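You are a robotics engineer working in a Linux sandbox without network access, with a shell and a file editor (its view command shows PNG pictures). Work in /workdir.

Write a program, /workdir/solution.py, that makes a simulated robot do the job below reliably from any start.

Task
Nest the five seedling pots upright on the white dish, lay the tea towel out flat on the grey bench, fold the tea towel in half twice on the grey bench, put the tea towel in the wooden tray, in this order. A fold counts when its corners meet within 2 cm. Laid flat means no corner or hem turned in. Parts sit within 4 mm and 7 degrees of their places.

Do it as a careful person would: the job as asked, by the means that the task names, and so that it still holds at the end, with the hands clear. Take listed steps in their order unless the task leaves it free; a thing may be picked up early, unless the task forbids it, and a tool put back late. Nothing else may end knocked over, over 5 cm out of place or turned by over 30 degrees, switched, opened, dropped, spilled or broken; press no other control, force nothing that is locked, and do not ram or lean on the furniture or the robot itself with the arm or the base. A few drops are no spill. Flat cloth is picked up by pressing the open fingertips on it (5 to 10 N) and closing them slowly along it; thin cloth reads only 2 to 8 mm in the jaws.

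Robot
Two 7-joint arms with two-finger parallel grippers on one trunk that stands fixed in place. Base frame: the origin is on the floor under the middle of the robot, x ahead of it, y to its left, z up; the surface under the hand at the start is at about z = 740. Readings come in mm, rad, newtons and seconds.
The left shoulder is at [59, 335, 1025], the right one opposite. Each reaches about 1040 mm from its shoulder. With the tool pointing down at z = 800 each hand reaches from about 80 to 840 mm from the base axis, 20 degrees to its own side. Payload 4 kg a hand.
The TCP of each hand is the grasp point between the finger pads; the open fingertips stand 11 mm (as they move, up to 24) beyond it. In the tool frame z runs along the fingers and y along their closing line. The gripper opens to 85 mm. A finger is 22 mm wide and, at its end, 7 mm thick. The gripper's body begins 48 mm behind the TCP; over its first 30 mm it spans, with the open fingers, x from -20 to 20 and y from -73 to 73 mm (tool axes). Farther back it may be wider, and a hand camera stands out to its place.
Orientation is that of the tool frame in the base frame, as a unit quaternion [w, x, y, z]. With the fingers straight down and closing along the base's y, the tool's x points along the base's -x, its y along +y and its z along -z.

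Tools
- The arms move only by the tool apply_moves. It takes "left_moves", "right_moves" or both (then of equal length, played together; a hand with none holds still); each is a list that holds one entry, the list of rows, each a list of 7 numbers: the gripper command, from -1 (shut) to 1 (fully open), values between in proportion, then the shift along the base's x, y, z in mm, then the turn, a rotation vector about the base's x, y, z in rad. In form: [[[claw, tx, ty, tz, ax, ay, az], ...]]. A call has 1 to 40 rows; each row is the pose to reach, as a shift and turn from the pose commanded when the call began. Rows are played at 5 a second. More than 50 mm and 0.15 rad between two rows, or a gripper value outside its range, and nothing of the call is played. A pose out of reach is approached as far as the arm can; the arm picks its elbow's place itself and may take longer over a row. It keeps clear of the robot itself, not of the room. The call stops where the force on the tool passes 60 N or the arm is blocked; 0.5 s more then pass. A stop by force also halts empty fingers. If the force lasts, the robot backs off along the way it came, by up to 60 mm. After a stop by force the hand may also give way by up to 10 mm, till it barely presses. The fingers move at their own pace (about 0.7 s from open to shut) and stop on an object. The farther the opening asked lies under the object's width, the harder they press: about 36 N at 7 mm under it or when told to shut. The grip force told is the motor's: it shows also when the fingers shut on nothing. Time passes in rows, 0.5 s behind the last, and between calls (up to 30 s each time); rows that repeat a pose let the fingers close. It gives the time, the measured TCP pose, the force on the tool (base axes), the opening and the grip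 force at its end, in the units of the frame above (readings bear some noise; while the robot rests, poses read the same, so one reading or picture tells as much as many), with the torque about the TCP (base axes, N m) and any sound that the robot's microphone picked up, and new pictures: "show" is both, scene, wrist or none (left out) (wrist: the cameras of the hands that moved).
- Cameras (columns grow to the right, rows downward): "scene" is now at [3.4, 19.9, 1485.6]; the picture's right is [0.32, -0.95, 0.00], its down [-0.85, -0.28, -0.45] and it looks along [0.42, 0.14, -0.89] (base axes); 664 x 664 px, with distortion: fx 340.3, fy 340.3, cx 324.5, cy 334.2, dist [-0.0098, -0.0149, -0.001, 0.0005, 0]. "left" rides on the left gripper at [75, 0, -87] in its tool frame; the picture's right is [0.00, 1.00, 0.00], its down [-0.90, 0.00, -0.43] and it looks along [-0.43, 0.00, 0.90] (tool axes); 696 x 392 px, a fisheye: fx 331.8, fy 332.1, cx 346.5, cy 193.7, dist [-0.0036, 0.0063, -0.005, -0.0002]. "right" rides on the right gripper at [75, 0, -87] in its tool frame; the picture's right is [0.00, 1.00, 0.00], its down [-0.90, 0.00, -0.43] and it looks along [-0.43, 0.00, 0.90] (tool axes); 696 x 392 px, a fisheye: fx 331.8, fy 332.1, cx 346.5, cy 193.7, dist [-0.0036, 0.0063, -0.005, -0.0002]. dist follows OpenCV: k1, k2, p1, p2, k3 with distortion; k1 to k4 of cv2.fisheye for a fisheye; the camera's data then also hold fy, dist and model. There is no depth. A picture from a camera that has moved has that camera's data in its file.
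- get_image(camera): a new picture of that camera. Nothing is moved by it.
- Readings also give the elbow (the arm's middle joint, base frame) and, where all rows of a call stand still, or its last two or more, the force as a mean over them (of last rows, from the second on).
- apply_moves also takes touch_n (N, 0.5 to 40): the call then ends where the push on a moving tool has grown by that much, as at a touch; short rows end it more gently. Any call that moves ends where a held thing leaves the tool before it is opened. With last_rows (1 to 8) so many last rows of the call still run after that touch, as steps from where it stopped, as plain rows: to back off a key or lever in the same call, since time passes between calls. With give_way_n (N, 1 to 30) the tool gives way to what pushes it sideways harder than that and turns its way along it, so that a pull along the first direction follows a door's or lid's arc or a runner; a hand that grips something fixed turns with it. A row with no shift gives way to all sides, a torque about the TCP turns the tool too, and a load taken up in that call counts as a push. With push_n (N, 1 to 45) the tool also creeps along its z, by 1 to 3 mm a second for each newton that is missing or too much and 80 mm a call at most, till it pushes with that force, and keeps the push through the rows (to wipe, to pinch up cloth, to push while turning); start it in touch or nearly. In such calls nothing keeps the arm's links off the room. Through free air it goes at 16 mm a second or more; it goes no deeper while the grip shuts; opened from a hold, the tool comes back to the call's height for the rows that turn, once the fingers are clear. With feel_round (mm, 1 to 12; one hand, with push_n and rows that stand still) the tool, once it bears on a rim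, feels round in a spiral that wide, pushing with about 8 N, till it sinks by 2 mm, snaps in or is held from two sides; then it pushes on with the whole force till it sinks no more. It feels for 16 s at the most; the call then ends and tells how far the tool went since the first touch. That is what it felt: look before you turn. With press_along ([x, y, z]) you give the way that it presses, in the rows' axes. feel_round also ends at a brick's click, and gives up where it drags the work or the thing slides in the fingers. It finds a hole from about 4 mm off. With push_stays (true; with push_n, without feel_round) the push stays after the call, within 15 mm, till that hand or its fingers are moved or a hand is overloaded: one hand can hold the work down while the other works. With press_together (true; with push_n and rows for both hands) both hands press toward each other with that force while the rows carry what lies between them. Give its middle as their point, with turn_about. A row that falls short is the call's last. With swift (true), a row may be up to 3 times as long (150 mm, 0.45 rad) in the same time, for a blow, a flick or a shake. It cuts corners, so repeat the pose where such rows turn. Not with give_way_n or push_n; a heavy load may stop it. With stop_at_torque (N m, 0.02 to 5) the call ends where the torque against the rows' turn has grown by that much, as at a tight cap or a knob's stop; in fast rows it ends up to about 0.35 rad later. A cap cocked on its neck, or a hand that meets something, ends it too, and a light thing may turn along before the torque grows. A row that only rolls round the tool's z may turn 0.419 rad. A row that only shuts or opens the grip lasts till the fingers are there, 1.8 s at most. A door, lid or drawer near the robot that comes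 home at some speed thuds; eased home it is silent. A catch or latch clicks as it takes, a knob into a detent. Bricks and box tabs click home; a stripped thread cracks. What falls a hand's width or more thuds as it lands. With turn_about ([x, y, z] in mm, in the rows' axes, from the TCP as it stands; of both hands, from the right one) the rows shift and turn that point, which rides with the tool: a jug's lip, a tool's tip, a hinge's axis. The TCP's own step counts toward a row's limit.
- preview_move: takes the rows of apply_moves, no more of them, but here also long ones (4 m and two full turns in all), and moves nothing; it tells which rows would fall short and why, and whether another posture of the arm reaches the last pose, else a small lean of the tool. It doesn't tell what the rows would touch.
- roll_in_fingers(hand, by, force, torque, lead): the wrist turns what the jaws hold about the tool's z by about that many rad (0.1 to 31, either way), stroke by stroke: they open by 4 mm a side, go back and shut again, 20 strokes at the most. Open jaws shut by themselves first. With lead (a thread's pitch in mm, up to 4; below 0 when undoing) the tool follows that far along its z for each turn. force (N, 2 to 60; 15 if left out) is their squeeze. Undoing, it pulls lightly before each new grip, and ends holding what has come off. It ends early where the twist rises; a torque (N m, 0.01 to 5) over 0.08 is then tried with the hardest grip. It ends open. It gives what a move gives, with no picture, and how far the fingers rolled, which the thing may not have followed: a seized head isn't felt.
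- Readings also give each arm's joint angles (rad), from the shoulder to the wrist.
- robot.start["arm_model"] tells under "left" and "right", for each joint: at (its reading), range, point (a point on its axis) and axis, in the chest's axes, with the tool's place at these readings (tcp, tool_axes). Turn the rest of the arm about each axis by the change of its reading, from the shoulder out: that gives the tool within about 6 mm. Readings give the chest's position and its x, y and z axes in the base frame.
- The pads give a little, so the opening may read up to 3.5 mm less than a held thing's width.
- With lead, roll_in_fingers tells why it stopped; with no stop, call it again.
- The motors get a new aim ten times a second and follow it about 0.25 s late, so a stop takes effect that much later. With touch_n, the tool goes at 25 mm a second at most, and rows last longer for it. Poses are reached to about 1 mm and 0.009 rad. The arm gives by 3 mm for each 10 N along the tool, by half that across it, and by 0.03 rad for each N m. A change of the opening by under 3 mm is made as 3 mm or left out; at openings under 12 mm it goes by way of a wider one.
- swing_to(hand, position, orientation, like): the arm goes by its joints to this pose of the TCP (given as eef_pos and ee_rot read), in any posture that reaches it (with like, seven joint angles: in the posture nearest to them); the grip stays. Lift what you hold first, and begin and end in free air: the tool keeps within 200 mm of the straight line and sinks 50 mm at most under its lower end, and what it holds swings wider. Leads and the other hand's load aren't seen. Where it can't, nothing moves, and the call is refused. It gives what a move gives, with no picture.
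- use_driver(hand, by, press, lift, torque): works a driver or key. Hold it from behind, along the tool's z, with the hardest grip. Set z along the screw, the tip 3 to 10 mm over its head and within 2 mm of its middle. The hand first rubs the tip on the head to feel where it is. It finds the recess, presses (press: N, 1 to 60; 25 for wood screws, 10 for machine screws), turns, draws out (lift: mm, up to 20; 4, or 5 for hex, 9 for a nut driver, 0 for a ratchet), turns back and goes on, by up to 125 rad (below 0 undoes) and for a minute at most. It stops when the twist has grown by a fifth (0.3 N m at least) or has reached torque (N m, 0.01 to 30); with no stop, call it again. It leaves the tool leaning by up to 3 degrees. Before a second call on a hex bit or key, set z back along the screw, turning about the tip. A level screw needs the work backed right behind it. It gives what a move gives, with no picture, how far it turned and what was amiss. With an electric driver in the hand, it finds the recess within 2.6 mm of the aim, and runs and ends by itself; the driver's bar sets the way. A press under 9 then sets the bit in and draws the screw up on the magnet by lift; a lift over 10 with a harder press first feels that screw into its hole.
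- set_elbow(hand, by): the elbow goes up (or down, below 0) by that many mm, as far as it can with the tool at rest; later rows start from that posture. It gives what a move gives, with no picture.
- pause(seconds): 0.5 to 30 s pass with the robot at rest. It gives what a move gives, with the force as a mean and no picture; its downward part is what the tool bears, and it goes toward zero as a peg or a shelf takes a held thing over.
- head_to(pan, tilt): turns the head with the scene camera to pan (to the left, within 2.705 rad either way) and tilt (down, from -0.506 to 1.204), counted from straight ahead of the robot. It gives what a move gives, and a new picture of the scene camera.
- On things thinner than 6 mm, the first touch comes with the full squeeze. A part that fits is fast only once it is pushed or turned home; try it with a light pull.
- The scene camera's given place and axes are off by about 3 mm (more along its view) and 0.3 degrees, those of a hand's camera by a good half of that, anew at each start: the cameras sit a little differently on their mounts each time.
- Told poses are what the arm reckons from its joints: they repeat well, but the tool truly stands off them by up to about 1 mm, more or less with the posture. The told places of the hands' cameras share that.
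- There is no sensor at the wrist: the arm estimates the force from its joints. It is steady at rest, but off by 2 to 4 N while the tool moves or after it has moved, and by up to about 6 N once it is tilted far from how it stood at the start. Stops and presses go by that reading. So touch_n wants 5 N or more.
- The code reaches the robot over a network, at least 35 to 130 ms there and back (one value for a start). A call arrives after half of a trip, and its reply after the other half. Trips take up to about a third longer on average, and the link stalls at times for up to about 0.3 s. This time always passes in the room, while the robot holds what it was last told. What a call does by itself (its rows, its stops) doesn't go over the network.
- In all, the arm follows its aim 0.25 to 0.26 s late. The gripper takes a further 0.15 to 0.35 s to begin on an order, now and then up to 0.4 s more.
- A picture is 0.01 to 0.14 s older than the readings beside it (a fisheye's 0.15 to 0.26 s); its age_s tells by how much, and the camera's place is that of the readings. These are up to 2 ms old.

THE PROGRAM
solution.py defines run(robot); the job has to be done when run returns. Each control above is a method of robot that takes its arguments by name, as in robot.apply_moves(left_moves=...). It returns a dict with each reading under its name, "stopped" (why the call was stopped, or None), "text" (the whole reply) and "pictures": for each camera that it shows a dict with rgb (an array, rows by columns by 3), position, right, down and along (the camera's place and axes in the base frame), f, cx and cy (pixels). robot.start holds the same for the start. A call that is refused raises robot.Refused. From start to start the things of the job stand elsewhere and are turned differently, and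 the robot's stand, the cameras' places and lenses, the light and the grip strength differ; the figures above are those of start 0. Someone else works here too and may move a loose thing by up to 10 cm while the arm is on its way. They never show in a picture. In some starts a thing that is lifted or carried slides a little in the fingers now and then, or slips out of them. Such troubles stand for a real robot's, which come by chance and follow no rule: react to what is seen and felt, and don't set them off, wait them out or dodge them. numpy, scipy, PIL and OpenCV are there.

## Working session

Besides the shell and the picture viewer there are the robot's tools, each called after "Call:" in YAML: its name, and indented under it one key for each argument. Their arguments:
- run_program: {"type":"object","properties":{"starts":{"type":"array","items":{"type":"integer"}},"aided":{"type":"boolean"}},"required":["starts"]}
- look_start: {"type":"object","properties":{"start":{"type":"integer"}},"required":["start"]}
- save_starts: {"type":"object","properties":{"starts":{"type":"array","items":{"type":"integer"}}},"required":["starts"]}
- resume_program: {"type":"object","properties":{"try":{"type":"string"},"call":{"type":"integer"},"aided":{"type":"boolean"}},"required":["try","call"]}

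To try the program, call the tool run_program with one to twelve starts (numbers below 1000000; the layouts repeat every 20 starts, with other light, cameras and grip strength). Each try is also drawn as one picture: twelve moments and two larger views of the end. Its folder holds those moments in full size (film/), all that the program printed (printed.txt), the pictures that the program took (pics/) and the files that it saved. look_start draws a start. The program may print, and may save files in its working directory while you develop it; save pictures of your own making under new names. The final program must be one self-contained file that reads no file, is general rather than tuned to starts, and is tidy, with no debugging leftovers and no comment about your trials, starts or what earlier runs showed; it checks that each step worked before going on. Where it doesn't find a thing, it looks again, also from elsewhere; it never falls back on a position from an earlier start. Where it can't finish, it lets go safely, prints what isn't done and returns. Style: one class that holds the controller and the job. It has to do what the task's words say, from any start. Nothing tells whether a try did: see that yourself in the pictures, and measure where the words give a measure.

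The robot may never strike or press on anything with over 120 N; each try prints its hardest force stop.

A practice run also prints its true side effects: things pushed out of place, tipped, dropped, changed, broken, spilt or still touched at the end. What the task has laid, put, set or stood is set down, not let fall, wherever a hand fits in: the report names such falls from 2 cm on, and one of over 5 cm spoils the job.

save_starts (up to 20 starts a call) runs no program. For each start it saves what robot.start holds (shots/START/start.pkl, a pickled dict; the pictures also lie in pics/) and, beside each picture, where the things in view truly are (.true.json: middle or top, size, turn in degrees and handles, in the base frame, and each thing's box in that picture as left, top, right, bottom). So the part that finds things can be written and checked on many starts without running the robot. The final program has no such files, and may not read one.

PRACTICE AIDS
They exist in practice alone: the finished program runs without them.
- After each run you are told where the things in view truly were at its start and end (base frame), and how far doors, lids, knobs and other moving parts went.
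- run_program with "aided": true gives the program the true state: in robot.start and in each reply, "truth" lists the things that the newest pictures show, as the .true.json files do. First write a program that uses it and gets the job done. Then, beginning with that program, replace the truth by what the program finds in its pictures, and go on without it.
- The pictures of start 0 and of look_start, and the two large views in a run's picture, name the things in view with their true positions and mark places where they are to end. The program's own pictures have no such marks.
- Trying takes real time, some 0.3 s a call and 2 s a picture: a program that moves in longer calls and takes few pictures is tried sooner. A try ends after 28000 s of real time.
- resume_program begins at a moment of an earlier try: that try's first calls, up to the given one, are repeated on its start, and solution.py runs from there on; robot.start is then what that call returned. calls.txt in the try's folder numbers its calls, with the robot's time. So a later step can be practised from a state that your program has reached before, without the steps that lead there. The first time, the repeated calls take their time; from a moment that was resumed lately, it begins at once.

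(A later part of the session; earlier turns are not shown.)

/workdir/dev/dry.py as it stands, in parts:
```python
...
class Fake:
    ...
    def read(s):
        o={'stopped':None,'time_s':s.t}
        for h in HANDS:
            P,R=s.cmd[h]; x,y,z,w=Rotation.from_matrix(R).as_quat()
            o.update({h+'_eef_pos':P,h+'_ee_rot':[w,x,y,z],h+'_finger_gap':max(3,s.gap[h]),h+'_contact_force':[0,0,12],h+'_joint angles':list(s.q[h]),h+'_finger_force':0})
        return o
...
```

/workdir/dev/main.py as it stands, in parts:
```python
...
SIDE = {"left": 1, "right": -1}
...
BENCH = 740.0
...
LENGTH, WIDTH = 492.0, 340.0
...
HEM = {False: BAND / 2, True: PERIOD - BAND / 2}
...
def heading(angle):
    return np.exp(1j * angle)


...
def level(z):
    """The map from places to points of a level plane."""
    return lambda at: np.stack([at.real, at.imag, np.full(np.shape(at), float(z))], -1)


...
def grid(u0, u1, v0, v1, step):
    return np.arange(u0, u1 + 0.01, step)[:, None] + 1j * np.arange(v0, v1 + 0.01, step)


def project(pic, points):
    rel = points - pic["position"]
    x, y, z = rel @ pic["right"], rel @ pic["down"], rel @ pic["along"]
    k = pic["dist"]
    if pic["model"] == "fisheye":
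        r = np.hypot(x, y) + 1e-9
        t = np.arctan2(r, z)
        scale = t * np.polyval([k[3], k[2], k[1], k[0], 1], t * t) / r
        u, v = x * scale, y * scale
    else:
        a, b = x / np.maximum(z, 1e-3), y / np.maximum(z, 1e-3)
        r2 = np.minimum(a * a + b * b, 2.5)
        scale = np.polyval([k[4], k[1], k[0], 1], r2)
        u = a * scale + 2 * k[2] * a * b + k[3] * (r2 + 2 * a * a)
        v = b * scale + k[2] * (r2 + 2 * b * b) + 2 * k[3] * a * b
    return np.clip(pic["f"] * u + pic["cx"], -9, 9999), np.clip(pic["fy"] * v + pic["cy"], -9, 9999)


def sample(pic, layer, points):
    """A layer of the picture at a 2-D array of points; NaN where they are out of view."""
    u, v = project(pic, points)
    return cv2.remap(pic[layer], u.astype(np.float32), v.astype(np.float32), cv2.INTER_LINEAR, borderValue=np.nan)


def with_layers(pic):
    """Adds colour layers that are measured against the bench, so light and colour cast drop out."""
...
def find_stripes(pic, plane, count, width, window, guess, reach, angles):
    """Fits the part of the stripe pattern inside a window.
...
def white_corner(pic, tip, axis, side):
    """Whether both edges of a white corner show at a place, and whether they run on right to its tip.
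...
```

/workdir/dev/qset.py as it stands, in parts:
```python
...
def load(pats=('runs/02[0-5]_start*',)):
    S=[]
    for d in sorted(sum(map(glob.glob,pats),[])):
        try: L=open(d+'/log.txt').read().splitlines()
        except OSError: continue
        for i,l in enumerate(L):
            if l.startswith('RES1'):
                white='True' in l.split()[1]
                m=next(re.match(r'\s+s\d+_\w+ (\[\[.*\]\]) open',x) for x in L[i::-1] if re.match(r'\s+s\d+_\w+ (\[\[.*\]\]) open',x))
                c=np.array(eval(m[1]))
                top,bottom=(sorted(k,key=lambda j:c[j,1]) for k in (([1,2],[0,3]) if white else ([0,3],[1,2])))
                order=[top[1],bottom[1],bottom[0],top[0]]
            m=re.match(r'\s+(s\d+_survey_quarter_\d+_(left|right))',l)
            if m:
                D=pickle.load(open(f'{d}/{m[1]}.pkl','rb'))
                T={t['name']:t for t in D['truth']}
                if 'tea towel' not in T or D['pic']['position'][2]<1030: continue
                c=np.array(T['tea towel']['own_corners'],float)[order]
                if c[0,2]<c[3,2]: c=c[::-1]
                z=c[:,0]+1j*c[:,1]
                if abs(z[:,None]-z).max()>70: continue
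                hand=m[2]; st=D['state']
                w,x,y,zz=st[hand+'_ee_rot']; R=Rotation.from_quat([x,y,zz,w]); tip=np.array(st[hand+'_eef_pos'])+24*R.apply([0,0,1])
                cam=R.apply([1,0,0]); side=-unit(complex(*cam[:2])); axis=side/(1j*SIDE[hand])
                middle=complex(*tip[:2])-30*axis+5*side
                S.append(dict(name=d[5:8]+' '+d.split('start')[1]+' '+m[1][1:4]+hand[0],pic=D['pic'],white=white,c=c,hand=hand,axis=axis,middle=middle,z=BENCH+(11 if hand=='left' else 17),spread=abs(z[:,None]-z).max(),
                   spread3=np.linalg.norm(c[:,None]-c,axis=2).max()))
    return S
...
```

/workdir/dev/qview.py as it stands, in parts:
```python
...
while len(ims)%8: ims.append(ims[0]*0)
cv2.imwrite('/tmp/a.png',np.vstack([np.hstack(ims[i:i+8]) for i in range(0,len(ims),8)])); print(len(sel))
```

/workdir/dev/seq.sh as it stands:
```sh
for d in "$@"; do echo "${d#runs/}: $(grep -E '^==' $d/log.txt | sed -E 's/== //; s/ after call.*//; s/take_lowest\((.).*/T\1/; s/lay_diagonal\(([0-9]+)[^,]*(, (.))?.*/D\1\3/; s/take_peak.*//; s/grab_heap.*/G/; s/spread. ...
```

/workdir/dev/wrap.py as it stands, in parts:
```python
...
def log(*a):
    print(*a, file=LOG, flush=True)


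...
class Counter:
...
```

```bash
cd /workdir; sed -i "s/white='True' in l.split()\[1\]/white='True' in l/" dev/qset.py; python dev/qset.py; python dev/qfeat.py
```

```text
67
023 81 084l   W  9 11   5 +8j   7 +7j   6 -0j | top  49-41j q0.88 w [100 169 171 171 169] o [  0 -41 -43 -44 -42] fr  46   2
025 113 064l  W 10 12  -2 +8j   1 +4j   4 +0j | top   3 -3j q0.87 w [161 162 159 144 122] o [ 0 -1 -1 -2 18] fr   6  -1
023 82 048l   B 12 12  -3 +3j  -5 +6j  -2 -6j | top  -0 -2j q1.00 w [171 171 170 171 172] o [0 0 1 1 0] fr   4   1
025 103 058l  B 12 15  -5+11j  -1 +7j  -2 +3j | top   1 -0j q0.99 w [163 164 164 168 168] o [ 0 -2 -2 -2 -2] fr   8   1
021 52 063l   W 13 13  -8 +7j  -4 +4j  -8 -6j | top   0 -5j q0.96 w [165 167 168 169 144] o [ 0 -2 -2 -1 22] fr   8   5
022 79 051l   B 13 14  -9+10j  -6 +9j  -4 -2j | top  -0 -2j q0.99 w [164 172 170 169 169] o [ 0 -8 -6 -4 -3] fr   9   2
022 62 057l   B 14 16  -6+11j  -4 +6j  -2 -2j | top   2 +0j q0.97 w [165 165 166 169 172] o [ 0  1  0 -1 -1] fr   8   3
023 83 111l   W 14 18  -2 -0j -11 +8j -14 -3j | top  -1 +1j q0.97 w [171 170 166 165 156] o [0 1 1 2 2] fr   3   3
021 49 052l   B 15 17  -6 +6j  -3 +4j  -4 -9j | top   1 -1j q0.98 w [168 168 167 168 170] o [0 1 3 4 3] fr   4   5
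022 62 124l   W 16 19 -11 +9j  -2 +5j   0 -2j | top   2 +2j q0.94 w [170 168 168 167 155] o [ 0  1  0  0 13] fr   7   0
025 109 043l  B 16 16  -3 +8j -12+10j -13 -1j | top   2 -2j q0.99 w [166 165 170 173 173] o [ 0  1  0 -2 -2] fr   5   0
025 100 086l  B 16 17  -1+16j  -2 +8j   0 +4j | top   1 +1j q0.96 w [ 85 160 162 165 167] o [ 0  0 -2 -4 -5] fr  12   1
025 104 044l  W 17 21   0+17j   0+13j   3 +8j | top   3 -3j q0.94 w [162 165 166 166 147] o [ 0 -3 -4 -5 17] fr  12   5
022 60 051l   B 18 18  -4 +5j  -0 +3j   4-11j | top  -0 -1j q0.99 w [168 165 166 170 169] o [ 0  1  0 -1  0] fr   4   0
022 75 045l   B 18 19 -15+10j  -4 +8j  -3 -1j | top  -1 -1j q0.99 w [166 176 176 174 172] o [  0 -10  -8  -6  -4] fr  10   0
022 68 118l   W 18 20 -10+16j  -4+15j  -4+11j | top   3 -0j q0.88 w [ 82 157 156 160 120] o [ 0 -1 -2 -5 15] fr  12   4
023 94 095l   W 19 21  -6+18j  -4+14j  -2+11j | top   1 +1j q0.90 w [162 163 165 164 108] o [ 0 -1 -2 -2 12] fr  14   5
025 101 043l  B 20 20  -2 -4j  -5+12j   1 -7j | top  -0 -0j q0.98 w [167 166 167 169 172] o [ 0 -1 -1 -2 -2] fr   9   3
025 117 055l  B 21 21   1 -5j  -6 -0j   0-20j | top  -1 -3j q1.00 w [168 167 167 170 172] o [ 0  0  0 -1 -3] fr   0   3
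023 80 052l   W 21 21  -8+19j  -8+18j  -4+13j | top   1 +0j q0.90 w [158 162 165 166 121] o [ 0 -2 -3 -5  7] fr  18   7
023 83 058l   W 21 22  -3+14j  10+18j  13+17j | top  -2 +1j q0.85 w [ 87 147 145 144 142] o [  0  -3  -5  -7 -11] fr  23  28
023 90 044l   B 22 24  -6+10j   0 +8j   3-10j | top   2 -1j q0.99 w [167 165 162 167 170] o [ 0 -2  0  1  0] fr   5   3
022 75 129l   W 22 25  -9 +4j  11 +2j  10 -8j | top   4 -0j q0.92 w [165 163 163 160 121] o [ 0  1  0 -1 19] fr   6   7
025 100 043l  W 23 24  -1+15j  -8+22j  -3+16j | top   1 +1j q0.90 w [ 87 157 161 164 115] o [ 0 -2 -5 -8  4] fr  18   4
022 64 052l   B 26 26  -3 +6j  -8+17j   1 -7j | top   2 -6j q0.96 w [156 157 155 165 170] o [ 0 -3 -2 -4 -5] fr  14   6
025 104 103l  W 28 28  -6 +7j -24 +9j -27 +2j | top   0 -5j q0.96 w [163 164 169 169 153] o [ 0 -2 -1  1 18] fr   5   0
025 102 047l  B 28 28  -4 +3j -14+23j  -3 -3j | top  -2 -1j q0.97 w [165 167 170 172 174] o [ 0 -1 -2 -3 -4] fr  17   5
022 63 069l   W 30 33  19+23j  16+20j  20+16j | top  18+13j q0.97 w [163 164 167 171 152] o [ 0 -2 -5 -8 10] fr   8   0
023 97 045l   B 31 31  -6 +5j -16+21j  -2 -7j | top  -1 -6j q0.96 w [162 167 165 177 173] o [  0   0   0 -11  -4] fr  16   0
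023 80 102l   B 31 32  -3+31j  10+14j  20+11j | top  15-21j q0.80 w [140 144 180 106 165] o [  0  -6 -43 -38 -32] fr  46   0
021 53 075l   W 32 32 -30-11j -12 +3j  -7 -9j | top   0 -3j q0.97 w [171 171 170 171 148] o [ 0  0  0  2 25] fr   4   0
022 69 070l   W 35 35  -9 +8j -34 +3j -34 -7j | top   1 -3j q0.94 w [162 167 166 164 152] o [ 0  0  1  2 18] fr   5   0
023 97 103l   B 35 35  -7+20j  14 +5j  22 -1j | top   4 -6j q0.87 w [167 179 173 168 159] o [  0 -18 -17 -17 -11] fr  18   2
021 50 091l   B 36 36  -3 -2j  -0 +8j -15-25j | top   6 +1j q0.99 w [169 165 168 170 172] o [0 5 4 3 0] fr   2   3
022 72 045l   B 39 42  -3 +9j -23+32j  -3 -1j | top   3 +4j q0.94 w [155 155 154 165 170] o [ 0  2  3  0 -2] fr  20   2
022 71 107l   W 40 40  -8+23j -17+21j   1-15j | top   2 -4j q0.91 w [167 167 167 167 136] o [ 0 -2 -3 -5 29] fr  20   5
025 102 105l  W 44 45 -26+35j -24+29j -28 -9j | top  -1 -1j q0.87 w [161 161 159 162 138] o [ 0  1  1  2 16] fr  34   9
023 84 080l   B 49 49 -24+42j  -4 +7j  -3 -2j | top   1 -1j q0.94 w [165 171 172 176 170] o [  0  -6  -7 -11  -7] fr  32   7
025 112 042l  B 56 57 -15+10j -34+44j -24+26j | top  -2 -3j q0.91 w [153 163 162 164 161] o [  0 -10  -6  -3   3] fr  35  14
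023 88 071l   B 61 61 -13+33j  34 +2j  35 -5j | top   0 +9j q0.81 w [169 175 169 157  89] o [  0 -16 -23 -33 -29] fr  16   0
025 113 071r  W  9 12   2 +0j   4 -5j   8 -3j | top   4 -1j q0.85 w [156 156 154 148 111] o [0 0 0 0 1] fr   0   2
023 94 101r   W 16 22  -4+15j  -4+15j  -2+15j | top   1 +4j q0.91 w [153 155 158 156 131] o [ 0 -2 -4 -5 -6] fr  11   3
023 80 058r   W 16 16  -4+16j  -2+14j   4+12j | top  -1 +2j q0.89 w [156 153 157 157 134] o [ 0 -3 -5 -6 -6] fr  14   7
025 100 093r  B 16 17  -4+16j  -5+10j  -3+10j | top  -1 +0j q0.97 w [154 156 157 163 165] o [ 0 -2 -3 -4 -4] fr  14   1
025 117 062r  B 18 19   2 -4j   1 +0j   7-17j | top   1 -2j q0.99 w [165 165 167 168 163] o [0 0 0 1 3] fr   0   0
025 104 051r  W 18 24   5 +2j  -6+14j  -4+18j | top   3 +6j q0.94 w [153 159 163 167 143] o [ 0 -2 -2 -3 -2] fr  10   0
023 83 117r   W 18 18  -2 -3j  -8+14j  -6+12j | top  -1 +0j q0.90 w [158 158 159 157 139] o [ 0  0 -1  0  2] fr  12   5
023 82 054r   B 19 20  -5 +4j   1+19j   1+19j | top  -2 +3j q0.83 w [152 149 147 141 146] o [0 1 0 1 0] fr  20  24
022 62 068r   B 19 20 -10+16j  -4+11j  -6+11j | top  -2 +4j q0.98 w [158 170 170 169 170] o [  0 -12  -9  -5  -2] fr  12   1
023 90 050r   B 20 21 -10+18j  -4+16j  -2+14j | top   1 -1j q0.95 w [150 164 161 161 163] o [  0 -14 -11  -7  -4] fr  14   1
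025 101 050r  B 21 21   0 -2j  -6+14j   0 -5j | top  -5 +0j q0.98 w [165 165 166 165 164] o [ 0 -1 -1  0  1] fr  11   3
025 102 054r  B 21 21   0 -2j   5+14j  10 -7j | top  -1 -1j q0.87 w [167 164 159 151 152] o [0 0 1 2 3] fr  15  22
022 62 135r   W 22 24 -16+15j  -1 +9j   1 +8j | top  -2 +6j q0.91 w [159 162 164 170 131] o [ 0 -2 -3 -4 -5] fr  14   4
023 97 051r   B 24 25  -4 -4j -13+18j  -5 +4j | top  -3 +1j q0.97 w [157 179 159 177 171] o [  0 -18   2 -16 -10] fr  18   0
021 52 071r   W 24 24 -17+17j  -2+14j  -9+12j | top  -1 -2j q0.89 w [156 158 162 162 137] o [ 0 -1 -2  0  3] fr  15   5
021 49 060r   B 24 24 -12+21j  -0+18j  -2+16j | top   0 +1j q0.96 w [154 169 162 159 159] o [  0 -18 -15 -10  -4] fr  18   1
023 97 109r   B 25 25 -12+22j   5+18j  11+18j | top  -2 +2j q0.91 w [147 169 168 166 160] o [  0 -22 -23 -23 -19] fr  22   3
021 53 083r   W 25 26 -19+17j -16+13j -19+14j | top  -0 +3j q0.92 w [158 160 161 164 145] o [0 0 0 1 1] fr  14   8
021 50 099r   B 26 30 -12+10j   9+22j  14 +6j | top   1 -0j q0.90 w [157 170 164 158 151] o [  0 -15 -13  -9  -4] fr  21  14
025 103 065r  B 33 34  -4+16j  -3+33j  -2+31j | top   3 +2j q0.88 w [145 151 159 154 156] o [  0  -5 -12  -6  -6] fr  30  18
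023 83 064r   W 37 37  -2+15j  18+24j  25+27j | top   3 -1j q0.76 w [134 136 133 124 109] o [ 0 -2 -5 -4 -4] fr  39  44
025 100 050r  W 39 40  -3+16j -17+33j -16+35j | top  -1 +1j q0.83 w [133 147 151 153 141] o [  0  -5  -8 -10 -10] fr  29   5
023 80 108r   B 41 41  -7+31j  12 -5j  26+10j | top   5 +0j q0.84 w [147 170 163 154 153] o [  0 -26 -23 -16  -9] fr  26  15
023 84 086r   B 41 47 -25+33j   3+14j   7 +7j | top  -2 +1j q0.92 w [155 179 161 173 164] o [  0 -26 -28 -23 -14] fr  36   0
025 109 050r  B 43 45 -12+21j -28+33j -22+34j | top   1 +1j q0.94 w [148 163 163 162 160] o [  0 -15 -13  -9  -2] fr  29   2
025 104 110r  W 45 45  -6 +3j -29+21j -35+28j | top  -2 +6j q0.91 w [149 156 165 166 133] o [ 0 -2 -5 -4 -4] fr  17   0
025 102 112r  W 46 46 -28+36j -29+34j -18+22j | top   0 +1j q0.84 w [149 153 153 148 126] o [ 0 -1  0  1  3] fr  33  11
```

```bash
cd /workdir; python - <<'E'
import sys,glob,pickle,re; sys.path.insert(0,'dev')
import numpy as np, cv2
from main import *
ims=[]
for d,ks in (('80',(51,57)),('82',(47,53)),('83',(110,116)),('90',(43,49)),('94',(94,100)),('97',(44,50))):
  for k in ks:
    f=glob.glob(f'runs/023_start{d}/s{k:03d}_*.pkl')[0]
    D=pickle.load(open(f,'rb')); pic=D['pic']
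    im=pic['rgb'][20:300,48:648,::-1].copy()
    cv2.putText(im,f'{d} {k} '+str(np.round(pic['position']).astype(int)),(4,16),0,.6,(0,140,0),2); ims.append(im)
cv2.imwrite('/tmp/a.png',np.vstack([np.hstack(ims[i:i+2]) for i in range(0,len(ims),2)]))
E
```

```text
(no output)
```

View /tmp/a.png

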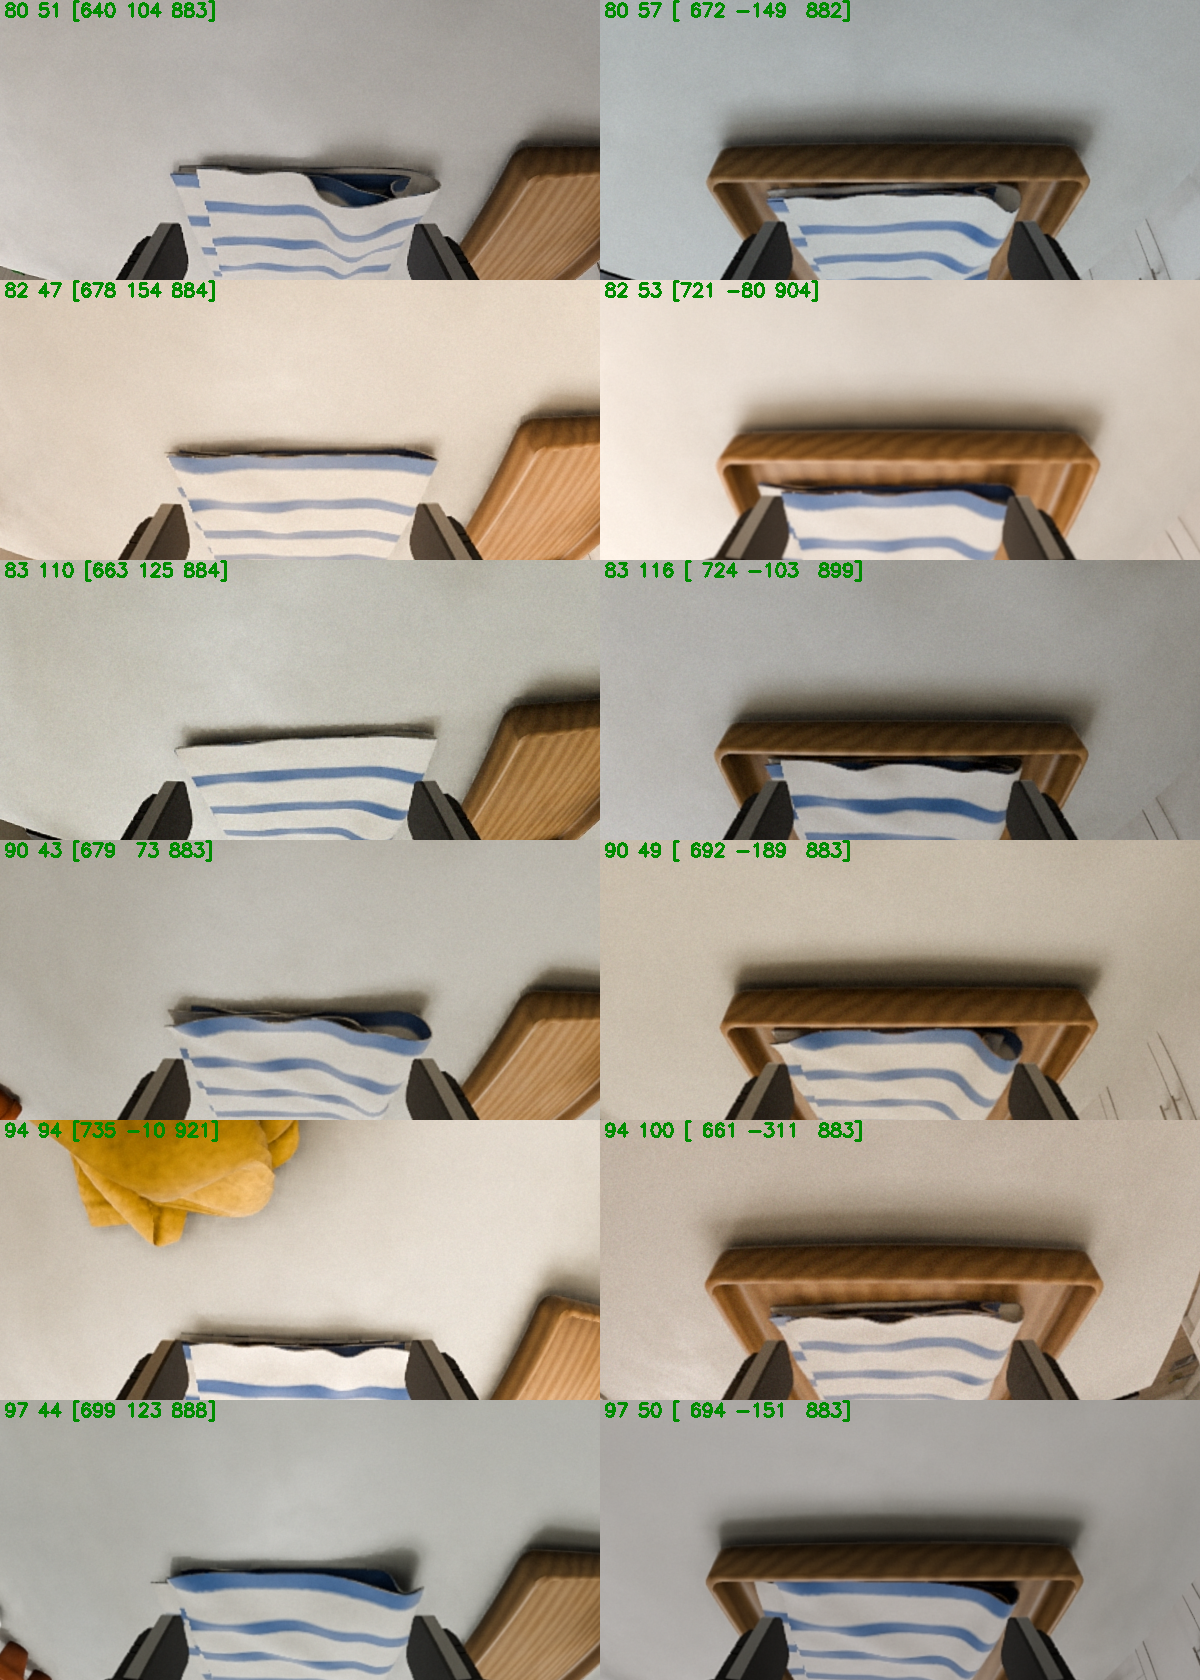

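```bash
cd /workdir; cat > dev/fset.py <<'E'
"""labelled flat checks"""
import sys,re,glob,pickle; sys.path.insert(0,'dev')
import numpy as np
from main import *
S=[]
for d in sorted(glob.glob('runs/01[89]_start*')+glob.glob('runs/02[0-9]_start*')):
    try: L=open(d+'/log.txt').read().splitlines()
    except OSError: continue
    for i,l in enumerate(L):
        if l.startswith('== find_hems'):
            names=[]
            for m in L[i+1:]:
                if m.startswith('=='): break
                k=re.match(r'\s+(s\d+_\w+_(left|right))',m)
                if k: names.append(k[1])
            if len(names)<2: continue
            for n in names[:2]:
                D=pickle.load(open(f'{d}/{n}.pkl','rb')); hand=n.split('_')[-1]
                T=[t for t in D['truth'] if t['name']=='tea towel']
                if not T or T[0]['lies_open']<0.9: continue
                c=np.array(T[0]['own_corners'],float); z=c[:,0]+1j*c[:,1]
                pic=with_layers(D['pic']); st=D['state']
                middle=complex(*st[hand+'_eef_pos'][:2])
                for way in (1,-1):
                    k=int(np.argmax(way*z.real+SIDE[hand]*z.imag)); side=way*SIDE[hand]
                    window=(-51,60,*sorted((-30*side,70*side)))
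                    end,axis,q=find_stripes(pic,level(BENCH+2),2,side*WIDTH,window,middle+way*220,100,np.angle(-way)+np.arange(-7,8)*0.06)
                    white=k in (1,2); o=(z[k]-(end-axis*HEM[white]))/axis; o=complex(o.real,o.imag*side)
                    cells=grid(-65,45,-25,75,1.0); pts=level(BENCH+2)(end+axis*(cells.real+1j*side*cells.imag))
                    S.append(dict(name=d[5:8]+' '+d.split('start')[1]+' '+n[1:4]+hand[0]+'FN'[way<0],white=white,o=o,z=c[k,2],q=q,open=T[0]['lies_open'],
                        wc=white_corner(pic,end-axis*HEM[True],axis,side),
                        patch={k:sample(pic,k,pts) for k in ('light','red','yellow','blue','colour')}))
pickle.dump(S,open('/tmp/fset.pkl','wb')); print(len(S))
E
time python dev/fset.py; python - <<'E'
import pickle,numpy as np,collections
S=pickle.load(open('/tmp/fset.pkl','rb'))
C=collections.Counter()
for s in S:
    s['tipblue']=(s['patch']['blue'][62:69,27:37]>0.5).mean()
    C[s['white'],abs(s['o'])>12,tuple(map(bool,s['wc'])),(s['tipblue']>0.5) if not s['white'] else '']+=1
for k in sorted(C,key=str): print(k,C[k])
for s in S:
    bad=abs(s['o'])>12
    ok=(s['wc'][0] and s['wc'][1]) if s['white'] else (not s['wc'][0] and s['tipblue']>0.5)
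    if bad or not ok: print(s['name'],'BW'[s['white']],'bad' if bad else 'good',np.round(s['o']),s['z'],'q%.2f'%s['q'],s['open'],tuple(map(bool,s['wc'])),'%.2f'%s['tipblue'])
E
```

```text
420
(False, False, (False, False), np.False_) 1
(False, False, (False, False), np.True_) 150
(False, False, (False, True), np.False_) 2
(False, False, (False, True), np.True_) 48
(False, True, (False, False), np.False_) 1
(False, True, (False, False), np.True_) 5
(False, True, (False, True), np.False_) 1
(False, True, (False, True), np.True_) 1
(False, True, (True, True), np.True_) 1
(True, False, (False, False), '') 3
(True, False, (False, True), '') 2
(True, False, (True, False), '') 3
(True, False, (True, True), '') 186
(True, True, (False, False), '') 10
(True, True, (False, True), '') 2
(True, True, (True, False), '') 2
(True, True, (True, True), '') 2
018 2 063rN W bad (9+15j) 766.0 q1.00 1.0 (False, False) 1.00
018 2 065rN W bad (6+11j) 762.0 q1.00 1.0 (False, False) 1.00
018 3 027lN B bad (11+9j) 754.0 q0.88 0.93 (False, False) 1.00
018 3 028rN B bad (68+0j) 750.0 q0.50 0.93 (False, False) 0.00
018 3 031lF B good (8+2j) 741.0 q0.88 1.0 (False, True) 0.00
018 3 033lF B good (8+3j) 741.0 q0.87 1.0 (False, True) 0.00
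019 9 033rN W bad (130-54j) 742.0 q0.68 0.96 (False, True) 0.00
020 20 050rF B bad (17+49j) 741.0 q0.98 0.96 (False, False) 1.00
020 21 050lN B bad (-51+5j) 747.0 q0.86 0.9 (False, False) 0.87
020 21 051rF W bad (17-5j) 742.0 q0.95 0.9 (False, False) 0.71
020 21 051rN B bad (63+2j) 742.0 q0.79 0.9 (False, True) 1.00
020 25 038rF W bad (5+23j) 760.0 q0.94 1.0 (False, False) 0.10
020 25 042rN W bad (18+64j) 758.0 q1.00 0.98 (False, False) 1.00
020 29 047rN W bad (98-21j) 742.0 q0.86 0.98 (False, False) 0.83
020 34 033rF B bad (8+38j) 741.0 q1.00 0.9 (False, False) 1.00
020 34 033rN W good (2-1j) 741.0 q0.97 0.9 (False, True) 1.00
021 42 035lF W bad (20+16j) 741.0 q1.00 0.98 (False, False) 0.97
021 42 035lN B bad (-14+5j) 741.0 q1.00 0.98 (True, True) 1.00
021 42 039lN W bad (115-30j) 742.0 q0.80 0.96 (False, True) 0.00
021 42 043lF W bad (18+17j) 741.0 q1.00 1.0 (True, False) 1.00
021 42 047lF W bad (18+18j) 741.0 q1.00 1.0 (True, False) 1.00
021 53 056lN B bad (21+6j) 754.0 q0.98 1.0 (False, False) 0.59
022 63 056lF W bad (18+12j) 756.0 q1.00 1.0 (True, True) 1.00
022 64 098rN W bad (22+32j) 759.0 q1.00 0.99 (False, False) 1.00
022 65 129rF W good (6-2j) 741.0 q1.00 1.0 (False, True) 1.00
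022 69 125lN W good (10+3j) 741.0 q1.00 0.99 (True, False) 1.00
022 72 093rF W bad (21+2j) 741.0 q1.00 0.98 (False, False) 0.91
022 79 093lF B bad (25+15j) 741.0 q0.88 1.0 (False, True) 0.00
023 80 091rN W bad (17+4j) 745.0 q1.00 1.0 (True, True) 1.00
023 88 096rF W good (-3+4j) 741.0 q1.00 0.97 (False, False) 1.00
023 90 124rF W good (12-1j) 741.0 q1.00 1.0 (True, False) 1.00
025 101 116rF W good (-6+7j) 741.0 q1.00 1.0 (False, False) 1.00
025 108 112rF W bad (19+19j) 757.0 q1.00 0.98 (False, False) 1.00
025 110 035rN B good (2-2j) 741.0 q0.89 1.0 (False, False) 0.00
025 113 096rN W good (3+3j) 753.0 q1.00 1.0 (True, False) 1.00
025 114 031lN W good (4+9j) 755.0 q1.00 1.0 (False, False) 1.00
real	0m9.618s
user	0m9.367s
sys	0m0.340s
```

```bash
cd /workdir; cp dev/main.py dev/main_v9.py; sed -n '/def take_lowest/,/def hand_over/p' runs/023_start80/solution.py | head -24; python - <<'E'
import pickle,numpy as np
S=pickle.load(open('/tmp/fset.pkl','rb'))
v=[]
for s in S:
    if not s['white']:
        b=s['patch']['blue']; v.append((np.mean(b[62:69,27:37]),np.mean(b[60:71,27:37].max(0)),s['name'],np.round(s['o']),s['q']))
for x in sorted(v)[:12]: print('%.2f %.2f'%x[:2],*x[2:])
E
for s in 112 114 117; do grep -B9 "let_go.*slipped" runs/025_start$s/log.txt | sed -E 's/J\[[^]]*\]//g' | cut -c1-200 | grep -v "^ " | tail -7; echo; done
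```

```text
    def take_lowest(self, holder):
        """Hangs the towel from one hand and takes its lowest corner with the other; gives the length between."""
        taker = OTHER[holder]
        for above, below in ((1.2, 1.3), (0.4, 1.5), (0.8, 1.2), (0.1, 1.4)):
            self.hoist(holder, 1610, above)
            facing = heading(-below * SIDE[taker])
            tip = self.find_tip(holder, facing)
            if tip is None:
                continue
            at, z = tip[0], tip[1] + 21
            self.travel({taker: [pose(at - 90 * facing, z), pose(at + 22 * facing, z)]}, step=30)
            self.go(taker, pose(gap=0))
            if self.holds(taker):
                self.go(holder, pose(z=min(self.height(holder) + 110, 1615)), step=5, touch_n=5)
                length = np.hypot(abs(self.place(holder) - self.place(taker)), self.height(holder) - self.height(taker))
                self.carry({holder: [self.aloft(holder, self.height(holder) - 15)], taker: [pose()]})
                return length
            self.go(taker, pose(gap=85))
            self.travel({taker: [pose(at - 120 * facing)]})
        raise Trouble("the towel's lowest corner could not be taken")

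    def hand_over(self, holder, length):
0.00 0.01 022 79 093lF (25+15j) 0.8822705314009662
0.05 0.06 018 3 028rN (68+0j) 0.5
0.23 0.34 018 3 031lF (8+2j) 0.876183574879227
0.24 0.35 018 3 033lF (8+3j) 0.874975845410628
0.39 0.45 025 110 035rN (2-2j) 0.8888888888888888
0.50 0.56 025 103 130lN (2-4j) 0.9222222222222223
0.52 0.56 025 103 131rN (4+2j) 0.9755555555555555
0.56 0.60 020 20 058rF (3+8j) 0.8866666666666667
0.56 0.65 025 100 076rF (-0+1j) 0.98
0.56 0.66 020 25 041lF (3+2j) 0.98
0.58 0.61 019 12 034rN (3-1j) 0.9266666666666666
0.58 0.66 022 62 111lN 1j 0.9333333333333333
583s/1755 park_492 | l 449.8+560.2j z1000.5 F[-2.0,-0.4,-0.1] gap 85.2 gf 0  
== grab_heap(left) after call 355
594s/1764 grab_heap_704 | l 268.0+326.6j z830.5 F[-0.7,-1.0,1.5] gap 60.4 gf 0  
598s/1767 grab_heap_705 | l 270.7+326.5j z757.3 F[-1.9,-1.1,-0.2] gap 60.4 gf 0  
599s/1768 grab_heap_706 | l 270.7+326.2j z756.2 F[-1.7,-1.4,-0.2] gap 0.0 gf 32  
603s/1771 lift_710 | l 270.9+326.9j z1150.4 F[-1.1,-0.2,-0.3] gap 0.0 gf 31  
== let_go <run_path>.Trouble: the towel slipped out

614s/1893 find_tip_728 | l 539.4+0.1j z1009.9 F[-1.5,-5.2,2.6] gap 7.6 gf 18  
616s/1899 take_lowest_751 | r 510.4-29.5j z939.9 F[2.0,-3.4,-1.6] gap 84.8 gf 0  
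619s/1908 take_lowest_752 | r 510.1-29.5j z939.2 F[2.6,-2.5,-0.9] gap 1.3 gf 28  
620s/1911 take_lowest_756 | l 540.5-0.4j z1030.3 F[-1.3,-5.6,1.8] gap 7.6 gf 18  | r 510.1-29.5j z939.2 F[2.4,-2.3,-0.5] gap 1.3 gf 28  
625s/1928 hand_over_766 | l 539.6+99.8j z1351.3 F[0.6,-4.9,2.8] gap 7.6 gf 19  | r 540.0-60.5j z1420.0 F[3.0,-4.5,-1.5] gap 0.0 gf 22  
625s/1928 hand_over_766 | l 539.6+99.8j z1351.3 F[0.6,-4.9,2.8] gap 7.6 gf 19  | r 540.0-60.5j z1420.0 F[3.0,-4.5,-1.5] gap 0.0 gf 22  
== let_go <run_path>.Trouble: the towel slipped out

586s/1745 take_lowest_752 | r 544.3+47.4j z979.0 F[0.2,1.2,-3.7] gap 2.0 gf 25  
587s/1747 take_lowest_756 | l 539.5+0.2j z1509.3 F[1.0,-2.3,-0.3] gap 11.2 gf 21  | r 544.3+47.4j z979.3 F[0.3,1.2,-3.4] gap 2.0 gf 25  
== take_peak(right, 571.6) after call 334
== lay_diagonal(571.6, right) after call 334
592s/1763 lay_diagonal_796 | l 540.0+360.1j z1129.6 F[1.8,-0.6,-1.5] gap 0.0 gf 20  | r 540.4-187.8j z1130.1 F[-1.3,3.5,-1.4] gap 2.0 gf 25  
592s/1763 lay_diagonal_796 | l 540.0+360.1j z1129.6 F[1.8,-0.6,-1.5] gap 0.0 gf 20  | r 540.4-187.8j z1130.1 F[-1.3,3.5,-1.4] gap 2.0 gf 25  
== let_go <run_path>.Trouble: the towel slipped out
```

```bash
cd /workdir; cat > dev/pset.py <<'E'
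import sys,re,glob,pickle,collections; sys.path.insert(0,'dev')
import numpy as np
from main import *
rows=[]
for d in sorted(glob.glob('runs/02[2-9]_start*')):
    try: L=open(d+'/log.txt').read().splitlines()
    except OSError: continue
    for i,l in enumerate(L):
        m=re.match(r'\s+(s\d+_(take|pinch)_peak_\d+_(left|right)) (\[\[.*\]\])',l)
        if not m: continue
        c=np.array(eval(m[4])); z=c[:,0]+1j*c[:,1]
        nxt=[x for x in L[i+1:i+4] if 'find_corner' in x]
        end=next((x for x in L[i:] if x.startswith(('== fold_once','== let_go'))),'?')
        res='OK' if 'fold_once' in end else end[-22:]
        if not nxt: rows.append((d[5:8]+' '+d.split('start')[1],m[3],'none',res)); continue
        g=re.match(r'\s+find_corner -> \((\S+), <(\S+), (\w+), (\w+)',nxt[0])
        at=complex(g[1]); ax=heading(np.radians(float(g[2]))); k=abs(z-at).argmin()
        q=re.findall(r'([\d.]+)\)',L[i+1])
        rows.append((d[5:8]+' '+d.split('start')[1],m[3],g[3][0]+g[4][0],'W' if k in (1,2) else 'B',np.round((z[k]-at)/ax),c[k,2],q,res))
C=collections.Counter()
for r in rows:
    if r[2]=='none': C[r[1],'none']+=1; continue
    good=abs(r[4])<10
    C[r[1],r[2],r[3],good,r[-1]=='OK']+=1
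    if not good or r[2][1]=='F': print(*r)
for k in sorted(C,key=str): print(k,C[k])
E
python dev/pset.py
```

```text
022 62 left FF B (14-18j) 741 ['0.93'] OK
022 63 right FT W (-17-21j) 741 ['1.00'] a pose is out of reach
022 64 left FF W (-12-44j) 741 ['0.87'] owel does not lie flat
022 64 right FT W (-24-26j) 741 ['1.00'] owel does not lie flat
022 68 left FF B (10-18j) 741 ['0.98'] he towel does not show
023 80 right TT W (7-10j) 756 ['1.00'] OK
023 82 left FT B (25+34j) 748 ['0.97'] he towel does not show
023 83 right FT B (16-18j) 741 ['1.00'] OK
023 83 left FT B (13-14j) 741 ['1.00'] OK
023 89 left FT B (26-25j) 741 ['1.00']  place is out of reach
023 94 right FT W (-35+0j) 741 ['0.94']  far hem does not show
023 97 left FT W (-31-22j) 741 ['1.00'] OK
025 108 right FT B (22-47j) 741 ['1.00'] owel does not lie flat
025 110 right TF W (15-7j) 761 ['1.00'] owel does not lie flat
025 112 left FT B (86-11j) 816 ['0.91'] a pose is out of reach
025 114 left FT W (-23-36j) 741 ['1.00'] he towel does not show
025 117 left FT B (28+11j) 741 ['1.00']  the towel slipped out
('left', 'FF', 'B', np.False_, False) 1
('left', 'FF', 'B', np.False_, True) 1
('left', 'FF', 'W', np.False_, False) 1
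('left', 'FT', 'B', np.False_, False) 4
('left', 'FT', 'B', np.False_, True) 1
('left', 'FT', 'B', np.True_, False) 16
('left', 'FT', 'B', np.True_, True) 14
('left', 'FT', 'W', np.False_, False) 1
('left', 'FT', 'W', np.False_, True) 1
('left', 'TT', 'W', np.True_, False) 11
('left', 'TT', 'W', np.True_, True) 20
('left', 'none') 11
('right', 'FT', 'B', np.False_, False) 1
('right', 'FT', 'B', np.False_, True) 1
('right', 'FT', 'B', np.True_, False) 10
('right', 'FT', 'B', np.True_, True) 15
('right', 'FT', 'W', np.False_, False) 3
('right', 'TF', 'W', np.False_, False) 1
('right', 'TT', 'W', np.False_, True) 1
('right', 'TT', 'W', np.True_, False) 7
('right', 'TT', 'W', np.True_, True) 20
('right', 'none') 8
```

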